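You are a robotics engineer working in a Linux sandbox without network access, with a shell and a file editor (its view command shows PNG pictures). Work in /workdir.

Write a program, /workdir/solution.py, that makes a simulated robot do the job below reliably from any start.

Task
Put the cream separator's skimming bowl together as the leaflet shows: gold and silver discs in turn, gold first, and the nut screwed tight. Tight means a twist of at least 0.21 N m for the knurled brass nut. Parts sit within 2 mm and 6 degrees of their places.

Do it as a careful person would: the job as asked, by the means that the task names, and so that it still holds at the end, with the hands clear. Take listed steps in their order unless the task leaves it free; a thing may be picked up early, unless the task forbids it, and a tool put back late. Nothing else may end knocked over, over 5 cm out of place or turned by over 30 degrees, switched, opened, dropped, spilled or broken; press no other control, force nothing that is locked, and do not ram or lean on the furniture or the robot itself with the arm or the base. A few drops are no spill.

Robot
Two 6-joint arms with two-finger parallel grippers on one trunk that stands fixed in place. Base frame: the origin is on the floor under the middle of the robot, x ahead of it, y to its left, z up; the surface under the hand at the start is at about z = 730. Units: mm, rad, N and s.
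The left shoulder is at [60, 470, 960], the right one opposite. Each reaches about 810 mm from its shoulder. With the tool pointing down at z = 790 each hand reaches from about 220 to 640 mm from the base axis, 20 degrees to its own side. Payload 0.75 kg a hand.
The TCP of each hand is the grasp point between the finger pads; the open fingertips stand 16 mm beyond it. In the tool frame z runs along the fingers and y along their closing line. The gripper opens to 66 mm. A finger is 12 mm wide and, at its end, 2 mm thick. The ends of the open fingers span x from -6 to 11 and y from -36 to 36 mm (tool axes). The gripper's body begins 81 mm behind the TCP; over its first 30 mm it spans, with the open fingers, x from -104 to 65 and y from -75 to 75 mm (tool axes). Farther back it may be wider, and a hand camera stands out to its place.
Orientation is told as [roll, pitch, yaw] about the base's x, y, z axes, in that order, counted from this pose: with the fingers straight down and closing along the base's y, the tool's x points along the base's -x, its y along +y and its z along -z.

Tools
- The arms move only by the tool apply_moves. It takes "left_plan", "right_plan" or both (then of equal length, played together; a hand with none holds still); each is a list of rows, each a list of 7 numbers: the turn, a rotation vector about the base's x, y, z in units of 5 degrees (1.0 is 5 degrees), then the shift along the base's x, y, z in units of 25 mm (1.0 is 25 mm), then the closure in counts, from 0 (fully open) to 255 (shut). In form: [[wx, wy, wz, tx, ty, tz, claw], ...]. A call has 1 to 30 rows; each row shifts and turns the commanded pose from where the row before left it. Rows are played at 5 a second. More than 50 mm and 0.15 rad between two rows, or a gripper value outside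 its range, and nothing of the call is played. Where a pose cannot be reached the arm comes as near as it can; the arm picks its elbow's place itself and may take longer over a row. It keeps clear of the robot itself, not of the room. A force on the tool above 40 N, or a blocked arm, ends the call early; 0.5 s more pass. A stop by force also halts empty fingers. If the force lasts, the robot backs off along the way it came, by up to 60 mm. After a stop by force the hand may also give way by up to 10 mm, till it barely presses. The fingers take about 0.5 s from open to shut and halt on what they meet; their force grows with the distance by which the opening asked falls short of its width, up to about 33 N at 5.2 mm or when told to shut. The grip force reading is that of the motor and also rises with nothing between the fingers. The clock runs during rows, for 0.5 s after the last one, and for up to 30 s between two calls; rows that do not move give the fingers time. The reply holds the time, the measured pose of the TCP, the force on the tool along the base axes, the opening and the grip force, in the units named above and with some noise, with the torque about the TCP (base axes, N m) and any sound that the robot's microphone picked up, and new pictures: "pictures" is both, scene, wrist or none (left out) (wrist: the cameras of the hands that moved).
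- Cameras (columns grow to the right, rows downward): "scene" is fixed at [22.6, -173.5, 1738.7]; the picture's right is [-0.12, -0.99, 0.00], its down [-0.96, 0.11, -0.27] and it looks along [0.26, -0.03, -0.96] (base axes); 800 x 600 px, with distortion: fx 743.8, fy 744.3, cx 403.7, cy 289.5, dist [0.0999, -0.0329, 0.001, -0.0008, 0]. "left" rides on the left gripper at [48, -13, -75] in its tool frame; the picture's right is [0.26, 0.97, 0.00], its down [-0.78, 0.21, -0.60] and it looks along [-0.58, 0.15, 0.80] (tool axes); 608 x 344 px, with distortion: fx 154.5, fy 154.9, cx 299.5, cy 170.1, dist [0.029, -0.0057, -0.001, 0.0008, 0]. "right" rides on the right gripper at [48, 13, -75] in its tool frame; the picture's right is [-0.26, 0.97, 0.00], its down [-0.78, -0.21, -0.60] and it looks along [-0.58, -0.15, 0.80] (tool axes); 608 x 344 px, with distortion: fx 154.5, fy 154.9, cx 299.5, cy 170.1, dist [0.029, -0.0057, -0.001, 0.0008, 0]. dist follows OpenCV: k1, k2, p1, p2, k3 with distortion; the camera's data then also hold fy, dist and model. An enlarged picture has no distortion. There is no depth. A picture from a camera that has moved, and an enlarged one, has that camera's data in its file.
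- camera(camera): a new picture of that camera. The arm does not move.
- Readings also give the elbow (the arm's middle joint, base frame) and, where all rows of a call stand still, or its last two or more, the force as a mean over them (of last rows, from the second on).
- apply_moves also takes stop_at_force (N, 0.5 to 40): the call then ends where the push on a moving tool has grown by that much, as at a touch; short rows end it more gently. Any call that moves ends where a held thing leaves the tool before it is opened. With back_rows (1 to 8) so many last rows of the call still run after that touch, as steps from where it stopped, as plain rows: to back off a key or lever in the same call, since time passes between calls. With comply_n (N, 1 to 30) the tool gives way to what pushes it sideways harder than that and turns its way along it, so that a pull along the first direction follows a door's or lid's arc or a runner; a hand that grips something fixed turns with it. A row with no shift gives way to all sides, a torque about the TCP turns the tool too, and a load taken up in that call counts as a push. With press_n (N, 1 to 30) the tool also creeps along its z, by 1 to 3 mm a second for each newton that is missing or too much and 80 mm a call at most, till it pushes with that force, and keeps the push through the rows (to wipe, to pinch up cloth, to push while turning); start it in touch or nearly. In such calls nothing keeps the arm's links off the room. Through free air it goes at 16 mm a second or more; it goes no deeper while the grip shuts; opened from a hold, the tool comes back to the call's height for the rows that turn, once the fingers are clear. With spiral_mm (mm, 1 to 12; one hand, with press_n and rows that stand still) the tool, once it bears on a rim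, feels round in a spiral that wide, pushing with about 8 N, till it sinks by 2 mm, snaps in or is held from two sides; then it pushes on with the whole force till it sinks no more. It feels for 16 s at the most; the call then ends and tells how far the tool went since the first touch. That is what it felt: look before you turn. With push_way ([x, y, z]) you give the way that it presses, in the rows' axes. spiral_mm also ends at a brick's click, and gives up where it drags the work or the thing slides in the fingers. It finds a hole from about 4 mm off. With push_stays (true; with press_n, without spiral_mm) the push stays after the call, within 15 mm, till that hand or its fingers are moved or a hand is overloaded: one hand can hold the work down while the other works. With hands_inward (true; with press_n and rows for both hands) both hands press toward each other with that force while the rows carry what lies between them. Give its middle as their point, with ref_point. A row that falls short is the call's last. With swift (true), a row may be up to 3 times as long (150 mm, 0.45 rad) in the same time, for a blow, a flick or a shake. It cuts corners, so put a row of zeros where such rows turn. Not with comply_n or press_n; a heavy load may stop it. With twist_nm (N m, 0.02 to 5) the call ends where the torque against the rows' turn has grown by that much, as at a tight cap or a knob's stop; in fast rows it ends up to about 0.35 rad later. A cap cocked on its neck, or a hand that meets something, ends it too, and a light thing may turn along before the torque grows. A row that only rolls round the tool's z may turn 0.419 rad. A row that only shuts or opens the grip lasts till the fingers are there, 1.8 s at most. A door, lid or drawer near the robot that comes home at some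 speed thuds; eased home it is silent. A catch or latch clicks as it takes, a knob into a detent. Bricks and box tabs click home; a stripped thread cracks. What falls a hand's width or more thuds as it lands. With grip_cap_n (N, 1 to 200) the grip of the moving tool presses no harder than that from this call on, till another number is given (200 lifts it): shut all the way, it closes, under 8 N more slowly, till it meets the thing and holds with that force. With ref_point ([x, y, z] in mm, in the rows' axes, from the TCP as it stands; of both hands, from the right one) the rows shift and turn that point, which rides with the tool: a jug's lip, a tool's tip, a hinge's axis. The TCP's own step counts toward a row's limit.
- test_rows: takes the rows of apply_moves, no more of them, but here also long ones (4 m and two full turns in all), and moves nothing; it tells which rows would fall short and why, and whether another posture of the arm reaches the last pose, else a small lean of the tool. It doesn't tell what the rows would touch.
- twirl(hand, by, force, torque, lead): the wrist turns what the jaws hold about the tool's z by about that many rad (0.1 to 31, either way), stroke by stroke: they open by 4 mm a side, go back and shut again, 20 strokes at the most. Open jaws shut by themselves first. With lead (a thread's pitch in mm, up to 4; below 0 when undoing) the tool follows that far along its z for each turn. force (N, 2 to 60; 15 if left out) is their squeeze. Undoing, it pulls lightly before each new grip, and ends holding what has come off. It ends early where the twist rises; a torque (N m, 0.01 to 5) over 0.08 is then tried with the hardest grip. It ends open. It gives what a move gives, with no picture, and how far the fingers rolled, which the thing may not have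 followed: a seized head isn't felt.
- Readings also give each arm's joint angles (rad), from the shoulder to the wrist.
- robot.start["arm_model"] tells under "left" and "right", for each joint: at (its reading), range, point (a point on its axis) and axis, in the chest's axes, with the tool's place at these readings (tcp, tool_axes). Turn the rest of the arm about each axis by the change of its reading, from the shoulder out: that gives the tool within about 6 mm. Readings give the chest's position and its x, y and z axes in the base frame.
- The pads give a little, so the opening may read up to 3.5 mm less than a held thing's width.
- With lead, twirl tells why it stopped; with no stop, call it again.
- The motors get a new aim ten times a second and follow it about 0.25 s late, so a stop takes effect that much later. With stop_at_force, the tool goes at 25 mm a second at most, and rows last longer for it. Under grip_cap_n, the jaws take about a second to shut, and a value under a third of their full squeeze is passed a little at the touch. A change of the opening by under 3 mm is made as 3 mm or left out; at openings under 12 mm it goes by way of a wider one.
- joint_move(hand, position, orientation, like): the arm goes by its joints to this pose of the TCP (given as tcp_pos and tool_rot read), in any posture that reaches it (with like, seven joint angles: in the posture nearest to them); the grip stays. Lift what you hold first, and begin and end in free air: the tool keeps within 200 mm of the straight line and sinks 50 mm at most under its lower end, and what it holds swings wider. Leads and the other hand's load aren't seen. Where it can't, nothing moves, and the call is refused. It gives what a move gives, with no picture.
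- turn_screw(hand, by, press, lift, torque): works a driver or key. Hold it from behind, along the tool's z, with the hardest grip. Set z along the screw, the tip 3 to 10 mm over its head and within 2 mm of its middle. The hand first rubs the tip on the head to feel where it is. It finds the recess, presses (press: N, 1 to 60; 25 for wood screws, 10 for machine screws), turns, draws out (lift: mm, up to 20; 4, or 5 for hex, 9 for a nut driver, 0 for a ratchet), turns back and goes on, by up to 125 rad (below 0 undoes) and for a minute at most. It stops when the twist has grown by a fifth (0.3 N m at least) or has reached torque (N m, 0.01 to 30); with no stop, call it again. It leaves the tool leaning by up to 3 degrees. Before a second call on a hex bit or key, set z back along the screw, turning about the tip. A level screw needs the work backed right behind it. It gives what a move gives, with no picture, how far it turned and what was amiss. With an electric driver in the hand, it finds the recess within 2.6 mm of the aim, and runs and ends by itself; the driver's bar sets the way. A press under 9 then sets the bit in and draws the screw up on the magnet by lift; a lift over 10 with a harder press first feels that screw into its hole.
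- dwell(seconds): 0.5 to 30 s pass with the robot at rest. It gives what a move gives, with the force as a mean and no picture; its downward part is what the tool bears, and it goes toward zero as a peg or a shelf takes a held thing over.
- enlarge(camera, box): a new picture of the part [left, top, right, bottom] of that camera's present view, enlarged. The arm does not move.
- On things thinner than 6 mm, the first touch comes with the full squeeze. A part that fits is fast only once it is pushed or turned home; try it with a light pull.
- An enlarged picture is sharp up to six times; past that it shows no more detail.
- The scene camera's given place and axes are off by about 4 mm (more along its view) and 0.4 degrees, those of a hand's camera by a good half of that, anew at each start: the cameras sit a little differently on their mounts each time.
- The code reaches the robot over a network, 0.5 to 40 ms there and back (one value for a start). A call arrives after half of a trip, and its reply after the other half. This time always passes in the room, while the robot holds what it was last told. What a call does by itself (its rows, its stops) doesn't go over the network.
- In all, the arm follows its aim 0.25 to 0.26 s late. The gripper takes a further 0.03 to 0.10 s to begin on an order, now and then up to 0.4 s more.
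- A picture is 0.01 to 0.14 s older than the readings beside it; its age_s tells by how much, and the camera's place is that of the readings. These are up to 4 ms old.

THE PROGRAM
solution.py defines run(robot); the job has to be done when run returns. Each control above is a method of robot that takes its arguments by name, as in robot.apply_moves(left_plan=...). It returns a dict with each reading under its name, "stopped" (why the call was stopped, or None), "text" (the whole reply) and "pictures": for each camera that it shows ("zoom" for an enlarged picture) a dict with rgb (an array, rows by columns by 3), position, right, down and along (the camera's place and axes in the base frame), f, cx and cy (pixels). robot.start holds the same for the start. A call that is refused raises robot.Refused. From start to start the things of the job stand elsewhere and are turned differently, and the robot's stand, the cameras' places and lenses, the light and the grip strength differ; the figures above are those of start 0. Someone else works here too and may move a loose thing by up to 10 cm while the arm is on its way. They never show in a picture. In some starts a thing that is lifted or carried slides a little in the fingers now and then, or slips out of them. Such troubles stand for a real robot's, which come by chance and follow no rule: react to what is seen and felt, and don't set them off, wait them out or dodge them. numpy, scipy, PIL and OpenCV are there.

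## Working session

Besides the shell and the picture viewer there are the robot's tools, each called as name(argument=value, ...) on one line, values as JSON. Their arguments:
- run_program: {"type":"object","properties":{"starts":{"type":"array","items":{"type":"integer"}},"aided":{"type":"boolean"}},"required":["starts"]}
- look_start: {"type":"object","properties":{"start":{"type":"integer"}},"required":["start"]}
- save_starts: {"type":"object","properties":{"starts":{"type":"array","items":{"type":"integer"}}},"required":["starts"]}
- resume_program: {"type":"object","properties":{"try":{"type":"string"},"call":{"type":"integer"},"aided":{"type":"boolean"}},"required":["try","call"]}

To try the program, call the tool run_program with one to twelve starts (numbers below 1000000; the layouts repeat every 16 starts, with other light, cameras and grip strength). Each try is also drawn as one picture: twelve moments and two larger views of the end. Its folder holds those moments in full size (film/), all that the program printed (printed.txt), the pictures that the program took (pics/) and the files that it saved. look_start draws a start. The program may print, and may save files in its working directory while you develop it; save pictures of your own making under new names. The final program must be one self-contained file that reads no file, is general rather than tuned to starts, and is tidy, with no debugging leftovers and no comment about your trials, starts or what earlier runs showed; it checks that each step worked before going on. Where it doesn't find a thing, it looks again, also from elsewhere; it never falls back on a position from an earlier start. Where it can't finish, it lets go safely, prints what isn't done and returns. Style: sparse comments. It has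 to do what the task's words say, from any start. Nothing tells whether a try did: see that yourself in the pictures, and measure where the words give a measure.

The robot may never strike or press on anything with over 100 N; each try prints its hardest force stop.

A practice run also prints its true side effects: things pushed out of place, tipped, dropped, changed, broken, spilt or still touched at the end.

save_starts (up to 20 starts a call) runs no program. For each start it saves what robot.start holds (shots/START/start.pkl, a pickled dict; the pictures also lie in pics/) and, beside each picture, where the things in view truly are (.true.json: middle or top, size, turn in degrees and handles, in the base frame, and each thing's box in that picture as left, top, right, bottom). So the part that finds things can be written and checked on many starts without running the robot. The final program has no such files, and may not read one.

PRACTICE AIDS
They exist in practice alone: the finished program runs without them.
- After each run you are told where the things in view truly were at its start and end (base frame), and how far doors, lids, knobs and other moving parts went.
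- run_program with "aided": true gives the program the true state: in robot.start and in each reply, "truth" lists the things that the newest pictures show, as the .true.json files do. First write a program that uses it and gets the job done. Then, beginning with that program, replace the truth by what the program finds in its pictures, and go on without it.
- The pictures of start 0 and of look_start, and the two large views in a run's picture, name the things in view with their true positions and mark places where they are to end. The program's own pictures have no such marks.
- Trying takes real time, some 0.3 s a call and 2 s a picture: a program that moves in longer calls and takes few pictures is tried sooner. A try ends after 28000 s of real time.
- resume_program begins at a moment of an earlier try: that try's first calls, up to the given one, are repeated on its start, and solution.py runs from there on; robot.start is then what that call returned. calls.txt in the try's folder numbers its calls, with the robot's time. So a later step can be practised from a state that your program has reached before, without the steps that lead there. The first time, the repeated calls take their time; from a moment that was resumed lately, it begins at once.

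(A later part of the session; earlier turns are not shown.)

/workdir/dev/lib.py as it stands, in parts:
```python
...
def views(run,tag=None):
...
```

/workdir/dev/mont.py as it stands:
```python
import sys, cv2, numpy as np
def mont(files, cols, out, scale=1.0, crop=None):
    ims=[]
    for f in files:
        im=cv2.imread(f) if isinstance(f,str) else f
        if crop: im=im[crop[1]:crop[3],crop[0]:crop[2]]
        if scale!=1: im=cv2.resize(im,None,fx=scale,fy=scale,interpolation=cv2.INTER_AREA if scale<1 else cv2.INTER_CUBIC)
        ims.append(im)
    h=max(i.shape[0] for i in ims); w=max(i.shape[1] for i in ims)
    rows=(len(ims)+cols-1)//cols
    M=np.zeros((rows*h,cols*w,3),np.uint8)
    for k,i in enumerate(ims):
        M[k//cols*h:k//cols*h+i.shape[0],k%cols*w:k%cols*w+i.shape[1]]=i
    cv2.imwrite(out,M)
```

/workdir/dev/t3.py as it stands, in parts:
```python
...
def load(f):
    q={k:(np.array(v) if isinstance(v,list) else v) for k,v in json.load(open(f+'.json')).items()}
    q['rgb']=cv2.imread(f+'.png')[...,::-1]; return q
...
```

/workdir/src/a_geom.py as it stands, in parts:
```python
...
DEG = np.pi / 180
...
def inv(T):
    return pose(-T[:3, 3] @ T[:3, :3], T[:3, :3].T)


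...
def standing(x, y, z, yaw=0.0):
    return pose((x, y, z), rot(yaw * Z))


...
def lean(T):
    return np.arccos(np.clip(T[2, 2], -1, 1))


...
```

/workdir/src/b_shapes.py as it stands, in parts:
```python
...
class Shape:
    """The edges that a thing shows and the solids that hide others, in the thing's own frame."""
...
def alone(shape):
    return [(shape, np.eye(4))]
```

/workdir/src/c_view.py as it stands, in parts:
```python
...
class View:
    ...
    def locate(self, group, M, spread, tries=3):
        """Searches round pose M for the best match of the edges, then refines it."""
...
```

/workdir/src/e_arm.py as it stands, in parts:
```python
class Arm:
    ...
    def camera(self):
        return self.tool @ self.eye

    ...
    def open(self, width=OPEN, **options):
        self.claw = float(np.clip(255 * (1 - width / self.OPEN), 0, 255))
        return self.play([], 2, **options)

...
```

```bash
cd /workdir; cat src/c_view.py src/d_kin.py; ls runs/015*; tail -42 runs/015*/log.txt | cut -c1-210
```

```text
# ---------------------------------------------------------------- pictures

def camera_pose(picture):
    return pose(picture['position'], rot(rotvec(np.array([picture['right'], picture['down'], picture['along']]).T)))


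class View:
    """A picture without distortion. Poses that it is asked about are in the camera's frame."""

    def __init__(self, picture, camera, blinds=()):
        self.rgb = np.asarray(picture['rgb'], np.float32)
        self.f, self.centre = picture['f'], np.array([picture['cx'], picture['cy']])
        self.size = np.array(self.rgb.shape[1::-1])
        self.smooth = cv2.GaussianBlur(self.rgb, (0, 0), 0.8)
        self.camera, self.blinds = camera, list(blinds)
        self.fields = {}
        slope = norm(self.smooth[:, 1:] - self.smooth[:, :-1])
        self.grain = float(np.clip(np.percentile(slope, 45), 0.5, 3))

    def project(self, points):
        return self.centre + self.f * points[..., :2] / np.maximum(points[..., 2:], 1)

    def ray(self, pixels):
        xy = (np.asarray(pixels, float) - self.centre) / self.f
        return np.concatenate([xy, np.ones_like(xy[..., :1])], -1)

    def within(self, pixels, margin=3):
        return ((pixels > margin) & (pixels < self.size - 1 - margin)).all(-1)

    def free(self, points):
        """Which points (camera frame) are in the picture and not behind the fingers or their load."""
        seen = self.within(self.project(points)) & (points[:, 2] > 10)
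        for shape, T in self.blinds:
            back = inv(T)
            seen &= ~shape.hides(apply(back, points), back[:3, 3], 1.0)
        return seen

    @staticmethod
    def sample(image, pixels):
        pixels = pixels.astype(np.float32)
        return cv2.remap(image, pixels[..., 0], pixels[..., 1], cv2.INTER_LINEAR, borderMode=cv2.BORDER_REPLICATE)

    def colour(self, points):
        points = points[self.free(points)]
        return np.median(self.sample(self.smooth, self.project(points)[None])[0], 0) if len(points) else np.full(3, np.nan)

    def colours(self, points):
        return self.sample(self.smooth, self.project(points))

    def field(self, blur):
        """Edge directions as doubled angles, with strong edges saturated."""
        if blur not in self.fields:
            image = cv2.GaussianBlur(self.rgb, (0, 0), max(0.6, 0.4 * blur))
            gx, gy = cv2.Scharr(image, -1, 1, 0) / 32, cv2.Scharr(image, -1, 0, 1) / 32
            a, b, c = (gx * gx).sum(2), (gy * gy).sum(2), (gx * gy).sum(2)
            J = np.dstack([a - b, 2 * c]) / (a + b + (3.5 * self.grain / max(1, 0.4 * blur)) ** 2)[..., None]
            self.fields[blur] = cv2.GaussianBlur(J, (0, 0), 0.6 * blur)
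        return self.fields[blur]

    def outline(self, group, M):
        """Visible edge points and their directions, for a list of (shape, pose) whose frame is at M."""
        eye = inv(M)[:3, 3]
        edges = [(T, *shape.edges(apply(inv(T), eye))) for shape, T in group]
        points = np.vstack([apply(T, p) for T, p, _ in edges])
        ways = np.vstack([w @ T[:3, :3].T for T, _, w in edges])
        seen = self.free(apply(M, points))
        for shape, T in group:
            back = inv(T)
            seen &= ~shape.hides(apply(back, points), apply(back, eye), -0.25)
        return points[seen], ways[seen]

    def share(self, shape, M):
        """How much of the shape is in plain view."""
        return self.free(apply(M, shape.points)).mean()

    def normals(self, M, points, ways):
        pixels = self.project(apply(M, points))
        along = unit(self.project(apply(M, points + 0.1 * ways)) - pixels)
        return pixels, np.stack([along[..., 1], -along[..., 0]], -1)

    def probe(self, pixels, normals, reach):
        """Offset to the likeliest edge along each normal, and that edge's strength from 0 to 1."""
        s = np.arange(-np.ceil(reach) - 1.5, np.ceil(reach) + 1.6, 0.5)
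        line = pixels[:, None] + s[None, :, None] * normals[:, None]
        side = normals[:, None, ::-1] * [1, -1]
        rows = [self.sample(self.smooth, line + k * side) for k in (-1.2, 0, 1.2)]
        mean = sum(rows) / 3
        g, s = norm(mean[:, 2:] - mean[:, :-2]), s[1:-1]
        skew = norm(rows[2] - rows[0])[:, 1:-1] / 2.4
        left, mid, right = g[:, :-2], g[:, 1:-1], g[:, 2:]
        peak = (mid >= left) & (mid > right) & (mid > 2 * skew[:, 1:-1])
        strength = peak * mid ** 2 / (mid ** 2 + (3 * self.grain) ** 2)
        k = np.argmax(strength * mid ** 0.25 * np.exp(-0.7 * (s[1:-1] / reach) ** 2), 1)
        i = np.arange(len(k))
        bend = np.minimum(left[i, k] - 2 * mid[i, k] + right[i, k], -1e-6)
        return s[1:-1][k] + 0.25 * np.clip((left[i, k] - right[i, k]) / bend, -2, 2), strength[i, k]

    def refine(self, group, M, prior, spread, reach):
        """Pulls pose M onto the edges; the prior pose holds with this spread (mm and rad, thing's axes)."""
        scale = self.f / max(M[2, 3], 30)
        fine = max(1.0, 0.3 * scale)
        weight = np.diag(1 / np.asarray(spread, float) ** 2)
        for reach in np.geomspace(max(reach, 2 * fine), 1.5 * fine, 6):
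            points, ways = self.outline(group, M)
            if len(points) < 12:
                return Fit(M, np.zeros((6, 6)), 0.0, 0)
            pixels, normals = self.normals(M, points, ways)
            offset, strength = self.probe(pixels, normals, reach)
            P = apply(M, points)
            pull = np.c_[normals, -(normals * P[:, :2]).sum(1) / P[:, 2]] * (self.f / P[:, 2:]) @ M[:3, :3]
            J = np.c_[pull, np.cross(points, pull)]
            x, off_prior = np.zeros(6), unstep(inv(M) @ prior)
            for _ in range(4):
                w = strength / (1 + ((offset - J @ x) / (0.45 * reach)) ** 2) ** 2 / (1.2 * reach) ** 2
                info = J.T @ (J * w[:, None])
                x = np.linalg.solve(info + weight, J.T @ (w * offset) + weight @ off_prior)
            M = M @ step(x)
        near = strength * np.exp(-0.5 * ((offset - J @ x) / (0.7 * fine)) ** 2)
        return Fit(M, info, float(near.mean()), len(points))

    def scan(self, shape, poses, blur=2):
        """How well the shape's edges match at each of many poses."""
        grid = np.stack(np.meshgrid(*(np.arange(0, n, 8) for n in self.size)), -1)
        clear = self.free(300 * self.ray(np.clip(grid, 4, None)).reshape(-1, 3)).reshape(grid.shape[:2])
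        clear = cv2.resize(clear.astype(np.float32), tuple(self.size), interpolation=cv2.INTER_NEAREST)
        field = np.pad(np.dstack([self.field(blur) * clear[..., None], clear])[1:-1, 1:-1], ((1, 1), (1, 1), (0, 0)))
        R, t = poses[:, :3, :3], poses[:, :3, 3]
        eyes = -np.einsum('nji,nj->ni', R, t)
        if shape.round:
            c, s = unit(eyes[:, :2]).T[:, :, None]
            R = np.stack([c * R[..., 0] + s * R[..., 1], c * R[..., 1] - s * R[..., 0], R[..., 2]], -1)
            eyes = -np.einsum('nji,nj->ni', R, t)
        keys = np.round(unit(eyes) * 9) @ [1, 32, 1024]
        keys[~self.within(self.project(t), -20) | (t[:, 2] < 40)] = np.nan
        scores = np.zeros(len(poses))
        for key in np.unique(keys[np.isfinite(keys)]):
            k = np.flatnonzero(keys == key)
            eye = eyes[k].mean(0)
            points, ways = shape.edges(eye)
            seen = np.flatnonzero(~shape.hides(points, eye, -0.25))[::max(1, len(points) // 90)]
            for k in np.array_split(k, len(k) // 4000 + 1):
                P, V = points[seen] @ R[k].transpose(0, 2, 1) + t[k, None], ways[seen] @ R[k].transpose(0, 2, 1)
                a, b = unit(V[..., :2] * P[..., 2:] - P[..., :2] * V[..., 2:]).transpose(2, 0, 1)
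                J = self.sample(field, self.project(P))
                scores[k] = (J[..., 0] * (b * b - a * a) - J[..., 1] * 2 * a * b).sum(1) / np.maximum(J[..., 2].sum(1), 0.8 * len(seen))
        return scores

    def locate(self, group, M, spread, tries=3):
        """Searches round pose M for the best match of the edges, then refines it."""
        spread = np.asarray(spread, float)
        points, ways = self.outline(group, M)
        if len(points) < 12:
            return Fit(M, np.zeros((6, 6)), 0.0, 0)
        every = max(1, len(points) // 110)
        points, ways = points[::every], ways[::every]
        middle = points.mean(0)
        depth = apply(M, middle)[2]
        scale = self.f / depth
        span = 2.2 * spread[:3].max() * scale
        blur = int(np.clip(round(span / 11), 1, 6))
        grid = np.arange(-np.ceil(span / blur), np.ceil(span / blur) + 1) * blur
        shifts = np.stack(np.meshgrid(grid, grid), -1).reshape(-1, 2)
        shifts = shifts[norm(shifts) <= span + blur]
        field, found = self.field(blur), []
        size = norm(points - middle).max()
        count = int(np.clip(4 * tries * size * scale * (spread[3:].max() + spread[2] / depth) / blur, 1, 16 * tries))
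        for draw in 4 * ((0.5 + np.arange(count)[:, None] * 1.1673 ** -np.arange(1.0, 5)) % 1 - 0.5):
            turned = M @ pose(middle) @ step(np.r_[0, 0, 0, draw[:3] * spread[3:]]) @ pose(-middle)
            guess = shifted(turned, unit(apply(M, middle)) * draw[3] * spread[2])
            pixels, n = self.normals(guess, points, ways)
            J = self.sample(field, shifts[:, None] + pixels[None])
            score = (J[..., 0] @ (n[:, 0] ** 2 - n[:, 1] ** 2) + J[..., 1] @ (2 * n[:, 0] * n[:, 1])) / len(points)
            score *= 1 - 0.15 * (norm(shifts) / span) ** 2
            best = np.argmax(score)
            found.append((score[best], shifted(guess, np.r_[shifts[best] / scale, 0])))
        found.sort(key=lambda item: -item[0])
        fits = [self.refine(group, guess, M, spread, 1.6 * blur + 1) for _, guess in found[:tries]]
        return max(fits, key=lambda fit: fit.match)


class Fit:
    def __init__(self, M, info, match, count):
        self.M, self.info, self.match, self.count = M, info, match, count


# ---------------------------------------------------------------- arms

class Chain:
    """An arm's six joints, from the model that the robot gives at the start."""
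    MASSES = np.array([0.8, 0.8, 0.35, 0.4, 0.7])

    def __init__(self, start, side):
        model, used = start['arm_model'][side], [0, 1, 3, 4, 5, 6]
        chest = pose(start['chest position'], np.array(start['chest axes']).T)
        self.used, self.at = used, np.array(model['at'])[used]
        self.range = np.array(model['range'])[used]
        self.points = apply(chest, np.array(model['point'])[used])
        self.axes = unit(np.array(model['axis'])[used]) @ chest[:3, :3].T
        self.tool = chest @ pose(model['tcp'], rot(rotvec(np.array(model['tool_axes']).T)))
        self.shoulder = self.points[1]

    def walk(self, q):
        """The tool's pose and the joints' points and axes at these angles."""
        T, points, axes = np.eye(4), [], []
        for point, axis, angle in zip(self.points, self.axes, q - self.at):
            points.append(apply(T, point))
            axes.append(T[:3, :3] @ axis)
            R = rot(axis * angle)
            T = T @ pose(point - R @ point, R)
        return T @ self.tool, np.array(points), np.array(axes)

    def jacobian(self, q):
        T, points, axes = self.walk(q)
        return T, np.c_[np.cross(axes, T[:3, 3] - points), axes].T

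    def stretch(self, q):
        """How straight the elbow is; 1 is straight."""
        shoulder, elbow, _, wrist = self.walk(q)[1][1:5]
        return norm(wrist - shoulder) / (norm(elbow - shoulder) + norm(wrist - elbow))

    def loads(self, q):
        """The torque of the links' weight on each joint, N m."""
        T, p, axes = self.walk(q)
        middles = np.array([0.35 * p[1] + 0.65 * p[2], 0.65 * p[2] + 0.35 * p[4], 0.15 * p[2] + 0.85 * p[4],
                            0.55 * p[4] + 0.45 * p[5], apply(T, (-10, 0, -100))])
        return np.array([np.cross(middles[max(j - 1, 0):] - p[j], -Z) @ axes[j] @ self.MASSES[max(j - 1, 0):]
                         for j in range(6)]) * 9.81e-3

    def solve(self, goal, q):
        """Joint angles for a pose, starting from q, and by how much they miss it (mm)."""
        q, lever = q.copy(), np.array([1, 1, 1, 200, 200, 200])
        for _ in range(40):
            T, J = self.jacobian(q)
            miss = np.r_[goal[:3, 3] - T[:3, 3], rotvec(goal[:3, :3] @ T[:3, :3].T)] * lever
            if norm(miss) < 0.02:
                break
            J = J * lever[:, None]
            change = np.linalg.solve(J.T @ J + 20 * np.eye(6), J.T @ miss)
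            q = np.clip(q + change / max(1, np.abs(change).max() / 0.3), *self.range.T)
        return q, norm(miss)


calls.txt
film
film.png
log.txt
pics
printed.txt
solution.py
v
views.pkl
  62  192   v326 DISC m 0.83 n 66 [-128.8  190.1   22.6] lean [ 0.1 -0.3] yaw -0 d [-0.8  0.1  0.1]
  62  192   v327 DISC m 0.15 n 133 [-9.1  3.6 22.2] lean [0. 0.] yaw 0 d [-0.1 -0.4 -0.3]
  62  192   v328 DISC m 0.37 n 139 [-35.9  97.2   0.7] lean [-0.2 -0.1] yaw 0 d [0.1 0.2 0.7]
  62  192   v329 DISC m 0.31 n 130 [57.9 92.   0.1] lean [ 0. -0.] yaw -0 d [-0.1  0.   0.1]
  62  192   v330 DISC m 0.28 n 128 [-129.7  104.1    1. ] lean [-0.2 -0.1] yaw 0 d [0.3 0.1 1. ]
  62  192   v331 DISC m 0.33 n 133 [-26.1 193.1   0.3] lean [-0.  -0.2] yaw 0 d [-0.1  0.1  0.3]
  62  192   v332 DISC m 0.22 n 131 [32.4 83.6  0.8] lean [-0. -0.] yaw -0 d [ 0.4 -0.4  0.8]
  62  192   v333 DISC m 0.25 n 131 [ -32.6 -119.5   -0.1] lean [-0.1  0. ] yaw -0 d [ 0.4  0.5 -0.1]
  62  192   v334 DISC m 0.38 n 69 [-121.   201.2    0.4] lean [ 0. -0.] yaw -0 d [-0.   0.2  0.4]
  62  192   v335 DISC m 0.19 n 98 [ 35.1 172.8   0.2] lean [-0.  0.] yaw 0 d [ 0.1 -0.2  0.2]
  62  192   v336 DISC m 0.22 n 133 [10.2  0.1  0.4] lean [0. 0.] yaw 0 d [0.2 0.1 0.4]
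  62  192   v337 DISC m 0.16 n 109 [ 30.6 188.8  -1.1] lean [-0.  -0.1] yaw 0 d [-0.4 -0.2 -1.1]
  62  192   v338 DISC m 0.19 n 134 [ -60.5 -100.4    1.2] lean [0. 0.] yaw 0 d [ 0.5 -0.4  1.2]
  64  203   v339 FOOT m 0.93 n 282 [-165.1  -42.5    2.5] lean [ 0.6 -0.5] yaw 60 d [ 0.6 -1.3  1.5]
  66  205   v340 FOOT m 0.93 n 281 [-165.4  -42.3    2.3] lean [ 0.6 -0.5] yaw 60 d [ 0.3  0.9 -0.2]
  68  207   v341 FOOT m 0.83 n 275 [-165.4  -42.4    2.3] lean [ 0.9 -0.6] yaw 60 d [0.6 0.8 0. ]
  70  210 GRIP foot 10.9 33.3
  72  211   v342 FOOT m 0.85 n 192 [-167.8  -45.7   98.3] lean [ 0.5 -0.8] yaw 60 d [-0.6 -0.1  0.3]
  72  211 HELD [ 1.9 -0.2 76.8] lean [ 0.4 -1.2] yaw -180
  76  221   v343 FOOT m 0.81 n 140 [-53.1  44.8 224.2] lean [-1.2  1.3] yaw 45 d [-1.8  4.1  0.6]
  76  221 SPIGOT 8 0.68 8.0 0.68 0.51
  78  224   v344 FOOT m 0.83 n 138 [-51.6  44.6 222.3] lean [-1.2  0.9] yaw 74 d [-1.5  3.9  0.7]
  78  224 SPIGOT 11 0.73 11.0 1.39 1.04
  80  227   v345 FOOT m 0.82 n 139 [-50.7  45.2 224.3] lean [-1.1  0.2] yaw 16 d [-2.   4.4  0.7]
  80  227 SPIGOT 10 0.65 10.0 2.05 1.28
  83  236   v346 FOOT m 0.86 n 193 [  1.1  -1.1 117.2] lean [1.1 0.1] yaw 90 d [ 0.7 -0.1  0. ]
  84  236   v347 HOLDER m 0.79 n 81 [ 0.4 -0.5  0.2] lean [ 0. -0.] yaw 0 d [ 0.4 -0.5  0.2]
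  92  245 SETTLED False [-1.7 -0.6 29.7] lean [-0.   0.5] yaw 90 [ 0.4 -0.5]
  93  247 INSIDE 10.003789615592627 [ 2.1  2.  27.7] lean [ 0.5 -0.6] yaw 90 [-4.2, -3.2, 13.9]
  95  248   v348 FOOT m 0.83 n 200 [ 2.5 -0.8 98.6] lean [-0.4  0.3] yaw 90 d [ 0.5 -0.2  0. ]
  96  248   v349 HOLDER m 0.82 n 73 [ 0.2 -0.2  0.2] lean [ 0. -0.] yaw 0 d [-0.2  0.3  0.2]
 104  256 SETTLED False [ 0.8 -0.  29.2] lean [-0.1  0.1] yaw 90 [ 0.2 -0.2]
 105  258 INSIDE 10.106044014466807 [ 2.3  4.6 27.8] lean [ 0.5 -0.5] yaw 90 [-4.6, -2.7, 17.3]
 107  259   v350 FOOT m 0.79 n 202 [ 0.4  1.4 96.2] lean [-2.1  0.2] yaw 90 d [ 1.  -0.1  0.1]
 108  259   v351 HOLDER m 0.79 n 75 [ 0.3 -0.5  0.1] lean [ 0. -0.] yaw 0 d [ 0.1 -0.3  0.1]
 112  263 SETTLED True [ 0.5 -1.1 29.1] lean [ 0.2 -0.1] yaw 90 [ 0.3 -0.5]
 113  265 INSIDE 11.282911697323218 [ 2.4  3.6 29. ] lean [ 0.9 -0.8] yaw 90 [-2.9, -1.3, 7.6]
 115  266   v352 FOOT m 0.82 n 196 [  0.3   0.9 101. ] lean [ 1.7 -0.5] yaw 90 d [ 1.3  0.4 -0. ]
 116  266   v353 HOLDER m 0.77 n 96 [ 0.4 -0.4  0.1] lean [ 0.1 -0. ] yaw 0 d [0.1 0.1 0.1]
 118  269 SETTLED True [ 0.8 -0.7 29.8] lean [-0.2  0. ] yaw 90 [ 0.4 -0.4]
 119  271 INSIDE 11.426384500318623 [ 4.2  5.2 29.1] lean [ 0.7 -0.9] yaw 90 [-4.1, -2.7, 17.2]
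 120  272 TROUBLE the foot does not go on
```

```bash
cd /workdir; cat dev/v.py | head -20; python3 dev/v.py 015 346-353 4 0.5
```

```text
import sys,glob; sys.path.insert(0,'/workdir/dev')
from mont import mont
run=sorted(glob.glob('/workdir/runs/'+sys.argv[1]+'*'))[-1]
ns=[]
for a in sys.argv[2].split(','):
    lo,_,hi=a.partition('-'); ns+=range(int(lo),int(hi or lo)+1)
f=[g for n in ns for g in glob.glob(run+'/v/%04d.jpg'%n)]
cols=int(sys.argv[3]) if len(sys.argv)>3 else 3
mont(f,cols,'/workdir/dev/m0.png',float(sys.argv[4]) if len(sys.argv)>4 else 0.7)
```

View /workdir/dev/m0.png

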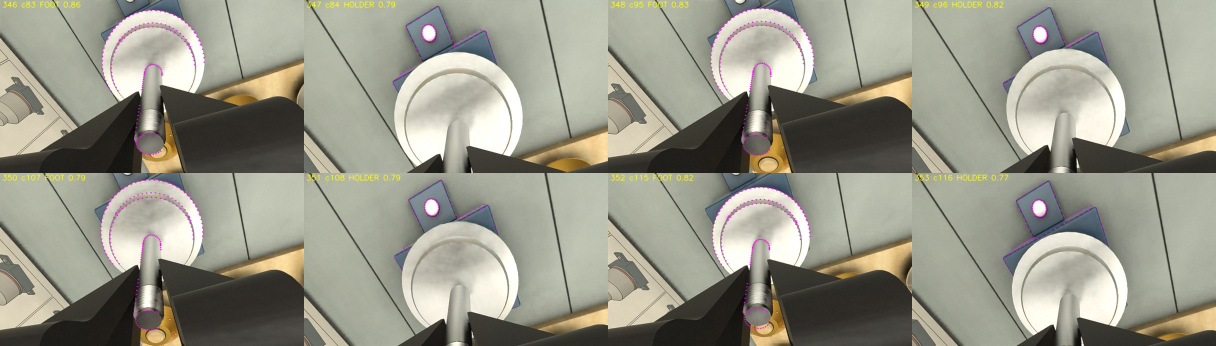

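```bash
cd /workdir; python3 - <<'E'
import json,glob
f=sorted(glob.glob('shots/0/pics/*scene*.true.json'))[0]
d=json.load(open(f))
d=d if isinstance(d,list) else d.get('things',d)
for t in d:
    if 'disc' in t['name'] and t is not d[3]: continue
    print({k:v for k,v in t.items() if k!='box'})
E
sed -n 84,95p runs/015*/calls.txt | cut -c1-220; cat runs/015*/printed.txt | cut -c1-300
```

```text
{'name': 'bowl foot with spindle', 'centre': [239.0, -201.0, 779.0], 'size': [70.0, 70.0, 99.0], 'yaw': -111.0, 'tilt': 0, 'foot_top_z': [730.0, 829.0]}
{'name': 'red sealing ring', 'centre': [358.0, -277.0, 744.0], 'size': [68.0, 68.0, 4.0], 'yaw': -52.0, 'tilt': 0, 'foot_top_z': [742.0, 746.0]}
{'name': 'feed tube', 'centre': [569.0, -455.0, 757.0], 'size': [56.0, 56.0, 55.0], 'yaw': -35.0, 'tilt': 0, 'foot_top_z': [730.0, 785.0]}
{'name': 'gold cone disc', 'centre': [363.0, 22.0, 760.0], 'size': [56.0, 56.0, 14.0], 'yaw': -95.0, 'tilt': 0, 'foot_top_z': [752.0, 767.0]}
{'name': 'white top cone', 'centre': [275.0, -384.0, 743.0], 'size': [56.0, 56.0, 26.0], 'yaw': -110.0, 'tilt': 0, 'foot_top_z': [730.0, 756.0]}
{'name': 'bowl hood', 'centre': [410.0, -541.0, 763.0], 'size': [67.0, 67.0, 67.0], 'yaw': -90.0, 'tilt': 0, 'foot_top_z': [730.0, 797.0]}
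{'name': 'knurled brass nut', 'centre': [337.0, -497.0, 737.0], 'size': [30.0, 30.0, 14.0], 'yaw': 161.0, 'tilt': 0, 'foot_top_z': [730.0, 744.0]}
{'name': 'square socket rest', 'centre': [455.0, -295.0, 740.0], 'size': [60.0, 60.0, 20.0], 'yaw': -90.0, 'tilt': 0, 'foot_top_z': [730.0, 750.0]}
84 236.7 s enlarge
85 238.3 s apply_moves
86 239.2 s apply_moves
87 240.2 s apply_moves
88 241.1 s apply_moves
89 242.1 s apply_moves
90 243.0 s apply_moves
91 244.0 s apply_moves
92 244.9 s apply_moves
93 246.9 s apply_moves
94 247.8 s apply_moves
95 247.9 s enlarge
the foot does not go on
```

```bash
cd /workdir; cat dev/lib.py | head -50; cat dev/t13.py | head -30
```

```text
import glob, pickle, sys, time
sys.path.insert(0,'/workdir/dev')
for _f in sorted(glob.glob('/workdir/src/[a-y]_*.py')): exec(compile(open(_f).read(),_f,'exec'))
from mont import mont
np.set_printoptions(precision=2,suppress=True,linewidth=170)
def campose(q): 
    R=np.array([q['right'],q['down'],q['along']]).T; u,_,v=np.linalg.svd(R); return pose(q['position'],u@v)
def toolpose(r,h): return pose(r[h+'_tcp_pos'],Rotation.from_euler('xyz',r[h+'_tool_rot']).as_matrix()@DOWN)
def oldview(l):
    q,r,h=l[3],l[4],l[1]
    C=campose(q); T=toolpose(r,h); E=inv(C)@T; w=r[h+'_gripper_width']
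    v=View(q,C,[(FINGER,E@pose((0,s*w/2,0),np.diag([1,s,1.]))) for s in (1,-1)])
    v.cam,v.tool,v.q,v.width=C,T,np.array(r[h+'_joint angles']),w
    return v
def draw(v,group,M,im=None,col=(255,0,255),text=None):
    if im is None: im=np.ascontiguousarray(v.rgb[...,::-1].astype('u1'))
    p,_=v.outline(group,M)
    for u in v.project(apply(M,p)): cv2.circle(im,tuple(np.int32(u*16)),13,col,-1,cv2.LINE_AA,4)
    if text: cv2.putText(im,text,(4,14),0,0.5,(0,255,255),1,cv2.LINE_AA)
    return im
def pics(run):
    st,L=pickle.load(open(f'/workdir/runs/{run}/log.pkl','rb'))
    return st,L,[l for l in L if l[0]=='pic']
def views(run,tag=None):
    run=sorted(glob.glob('/workdir/runs/'+run+'*'))[-1]
    V,tr,keep=pickle.load(open(run+'/views.pkl','rb')); F=sorted(glob.glob(run+'/pics/*_zoom.png'),key=lambda f:int(f.split('/')[-1].split('_')[0])); out=[]
    assert len(F)>=len(V) or 1
    for d,f in zip(V,F):
        if tag is None or d['tag']==tag:
            v=View(dict(rgb=cv2.imread(f)[...,::-1],f=d['f'],cx=d['centre'][0],cy=d['centre'][1]),d['camera'],[(s,inv(d['eye'])@T) for s,T in jaws(FINGER,d['width'])])
            v.d=d; out.append(v)
    return out,tr
import sys; sys.path.insert(0,'dev')
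from lib import *
np.set_printoptions(precision=1)
V,tr=views(sys.argv[1],'survey'); V+=views(sys.argv[1],'board')[0]
LE=[pose(15*Z,rot(t))@pose((0,0,-15+7*norm(t))) for t in grid(*[np.arange(-10,11)*0.052]*2,0) if norm(t)<0.53]
LX=[pose((0,0,15),rot(a*DEG*np.array([np.cos(b),np.sin(b),0])))@pose((0,0,-15+3/np.cos(a*DEG))) for a in (12,27) for b in np.arange(0,2*np.pi,np.pi/6)]
for i,v in enumerate(V):
    for name,rests in (('FOOT',[pose(),pose(8*Z)]),('FOOT',LE),('RING',[pose(12*Z),pose()]),('TUBE',[pose()]),('CONE',[pose()]),('HOOD',[pose()]),('NUT',[pose()]),('DISC',[pose(22.5*Z)])):
        t=time.time(); F=Bench.sightings(None,v,globals()[name],rests); t=time.time()-t
        print(i,name,'%.1fs'%t,*['%s %.0f %.2f'%(f.W[:3,3].astype(int),lean(f.W)/DEG,f.match) for f in F[:3] if f.match>0.4])
```

```bash
cd /workdir; cat > dev/t14.py <<'E'
import sys; sys.path.insert(0,'dev')
from lib import *
V,tr=views('015')
V={v.d['call']:v for v in V}
print(sorted(V)[-16:])
def foot(f0,f1,b,top,r=5.8,rb=28.5,rc=27.4):
    return Shape([(35,f0),(35,f1),(rb,f1),(rb,b-1.5),(rc,b),(r,b),(r,top-1.5),(r-0.9,top)],[(35,f0),(35,f1),(rb,f1),(rc,b),(r,b),(r-0.9,top)])
for name,s in [('old',foot(12,15,23,99)),('a',foot(14,17,25,99)),('b',foot(13,16,24,99)),('c',foot(12,17,25,99)),('d',foot(14,17,25,99,6)),('e',foot(12,16,24,99)),('f',foot(13,17,25,99))]:
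    out=[]
    for c,W in [(64,standing(-165,-42.4,0)),(66,standing(-165,-42.4,0)),(68,standing(-165,-42.4,0)),(76,standing(-53,44.8,222)),(78,standing(-51.6,44.6,220)),(80,standing(-51,45,222))]:
        v=V[c]; f=v.locate(alone(s),inv(v.camera)@W,[2,2,2,.02,.02,.001],6); W=v.camera@f.M
        out.append('%.2f z%.1f l%.1f'%(f.match,W[2,3],lean(W)/DEG))
    print(name,out)
v=V[76]; im=cv2.resize(v.rgb[...,::-1].astype('u1'),None,fx=1.6,fy=1.6,interpolation=cv2.INTER_CUBIC); cv2.imwrite('dev/m0.png',im)
E
python3 dev/t14.py
```

```text
[62, 64, 66, 68, 72, 76, 78, 80, 83, 84, 95, 96, 107, 108, 115, 116]
old ['0.94 z2.4 l0.8', '0.93 z2.3 l0.8', '0.83 z2.3 l1.1', '0.76 z224.1 l1.7', '0.77 z222.2 l1.5', '0.78 z224.2 l1.1']
a ['0.93 z0.7 l0.3', '0.93 z0.5 l0.3', '0.89 z0.8 l0.3', '0.76 z222.1 l1.7', '0.77 z220.3 l1.5', '0.76 z222.3 l1.2']
b ['0.94 z1.6 l0.6', '0.94 z1.4 l0.6', '0.88 z1.5 l0.7', '0.76 z223.1 l1.7', '0.77 z221.3 l1.5', '0.78 z223.2 l1.1']
c ['0.92 z0.7 l0.3', '0.91 z0.5 l0.3', '0.87 z0.8 l0.3', '0.45 z222.2 l1.7', '0.45 z220.2 l1.4', '0.45 z222.2 l1.1']
d ['0.84 z0.7 l0.2', '0.82 z0.5 l0.2', '0.77 z0.7 l0.4', '0.74 z222.1 l1.6', '0.75 z220.3 l1.4', '0.76 z222.3 l1.1']
e ['0.94 z1.6 l0.5', '0.93 z1.4 l0.6', '0.87 z1.5 l0.7', '0.53 z223.2 l1.7', '0.52 z221.3 l1.5', '0.47 z223.8 l0.7']
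f ['0.93 z0.7 l0.3', '0.92 z0.5 l0.3', '0.88 z0.8 l0.3', '0.53 z222.3 l1.7', '0.52 z220.3 l1.5', '0.53 z222.3 l1.2']
```

View /workdir/dev/m0.png

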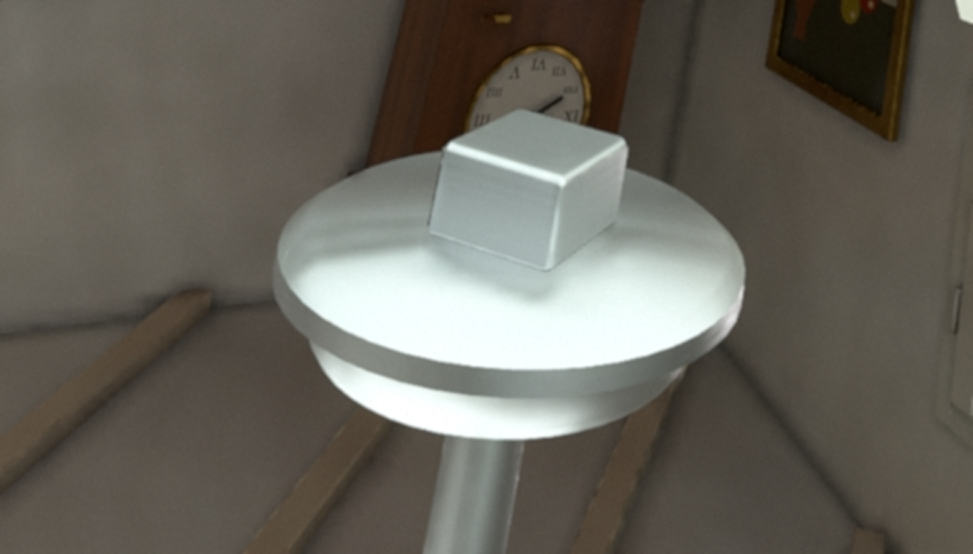

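```bash
cd /workdir; cat > dev/t15.py <<'E'
import json,glob,pickle,numpy as np
for s in range(16):
    T={}
    for f in glob.glob(f'shots/{s}/pics/*.true.json'):
        d=json.load(open(f)); d=d if isinstance(d,list) else d.get('things',d)
        for t in d:
            if 'disc' in t['name'] and t['size'][0]<60: T[tuple(t['centre'][:2])]=t['name'][0]
    st=pickle.load(open(f'shots/{s}/start.pkl','rb'))
    sh=[np.array(st['chest position'])+np.array(st['arm_model'][h]['point'][1]) for h in('right','left')]
    L=sorted((int(np.hypot(*(np.array(p)-sh[0][:2]))),int(np.hypot(*(np.array(p)-sh[1][:2]))),c) for p,c in T.items())
    print(s,' '.join('%s%d/%d'%(c,a,b) for a,b,c in L))
E
python3 dev/t15.py
```

```text
0 s462/566 g502/610 s543/490 g552/662 g577/540 s621/598 g627/418 s656/475 g695/540
1 s538/495 g570/546 g612/606 s621/424 g649/484 s686/550 g706/360 s731/428 g764/502
2 s501/530 g534/581 g578/638 s584/458 g613/515 s651/579 g668/392 s694/457 g729/529
3 s507/522 g553/560 s586/443 g607/607 g626/486 g667/366 s674/540 s702/418 g745/481
4 s463/575 g513/611 s540/495 g570/658 g583/537 g620/418 s635/589 s657/467 g704/526
5 s486/608 g538/655 s561/534 g599/709 g607/586 g640/464 s661/647 s680/524 g729/591
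6 s510/509 g548/550 s591/431 g597/600 g625/478 s668/535 g674/357 s704/413 g743/478
7 s505/520 g551/556 s584/439 g606/602 g623/481 g665/361 s673/533 s700/411 g744/471
8 s522/511 g559/558 s604/437 g606/614 g636/491 s678/553 g687/369 s715/430 g753/500
9 s488/550 g529/593 s568/473 g580/646 g604/524 s649/583 g651/401 s681/459 g722/525
10 s571/552 g613/613 s651/490 g664/679 g688/557 g732/437 s734/631 s766/512 g806/590
11 s517/521 g562/561 s596/442 g617/610 g635/488 g675/367 s685/544 s711/421 g755/485
12 s506/515 g547/554 s587/437 g598/604 g623/482 s668/538 g669/361 s701/415 g741/479
13 s466/558 g500/605 g546/660 s549/484 g579/537 s619/599 g634/415 s659/476 g694/544
14 s487/613 g551/647 s552/532 g609/570 g621/689 g623/452 s674/496 s674/617 g733/550
15 s443/645 g498/688 s516/568 g561/740 g564/617 g593/495 s620/674 s636/550 g686/614
```

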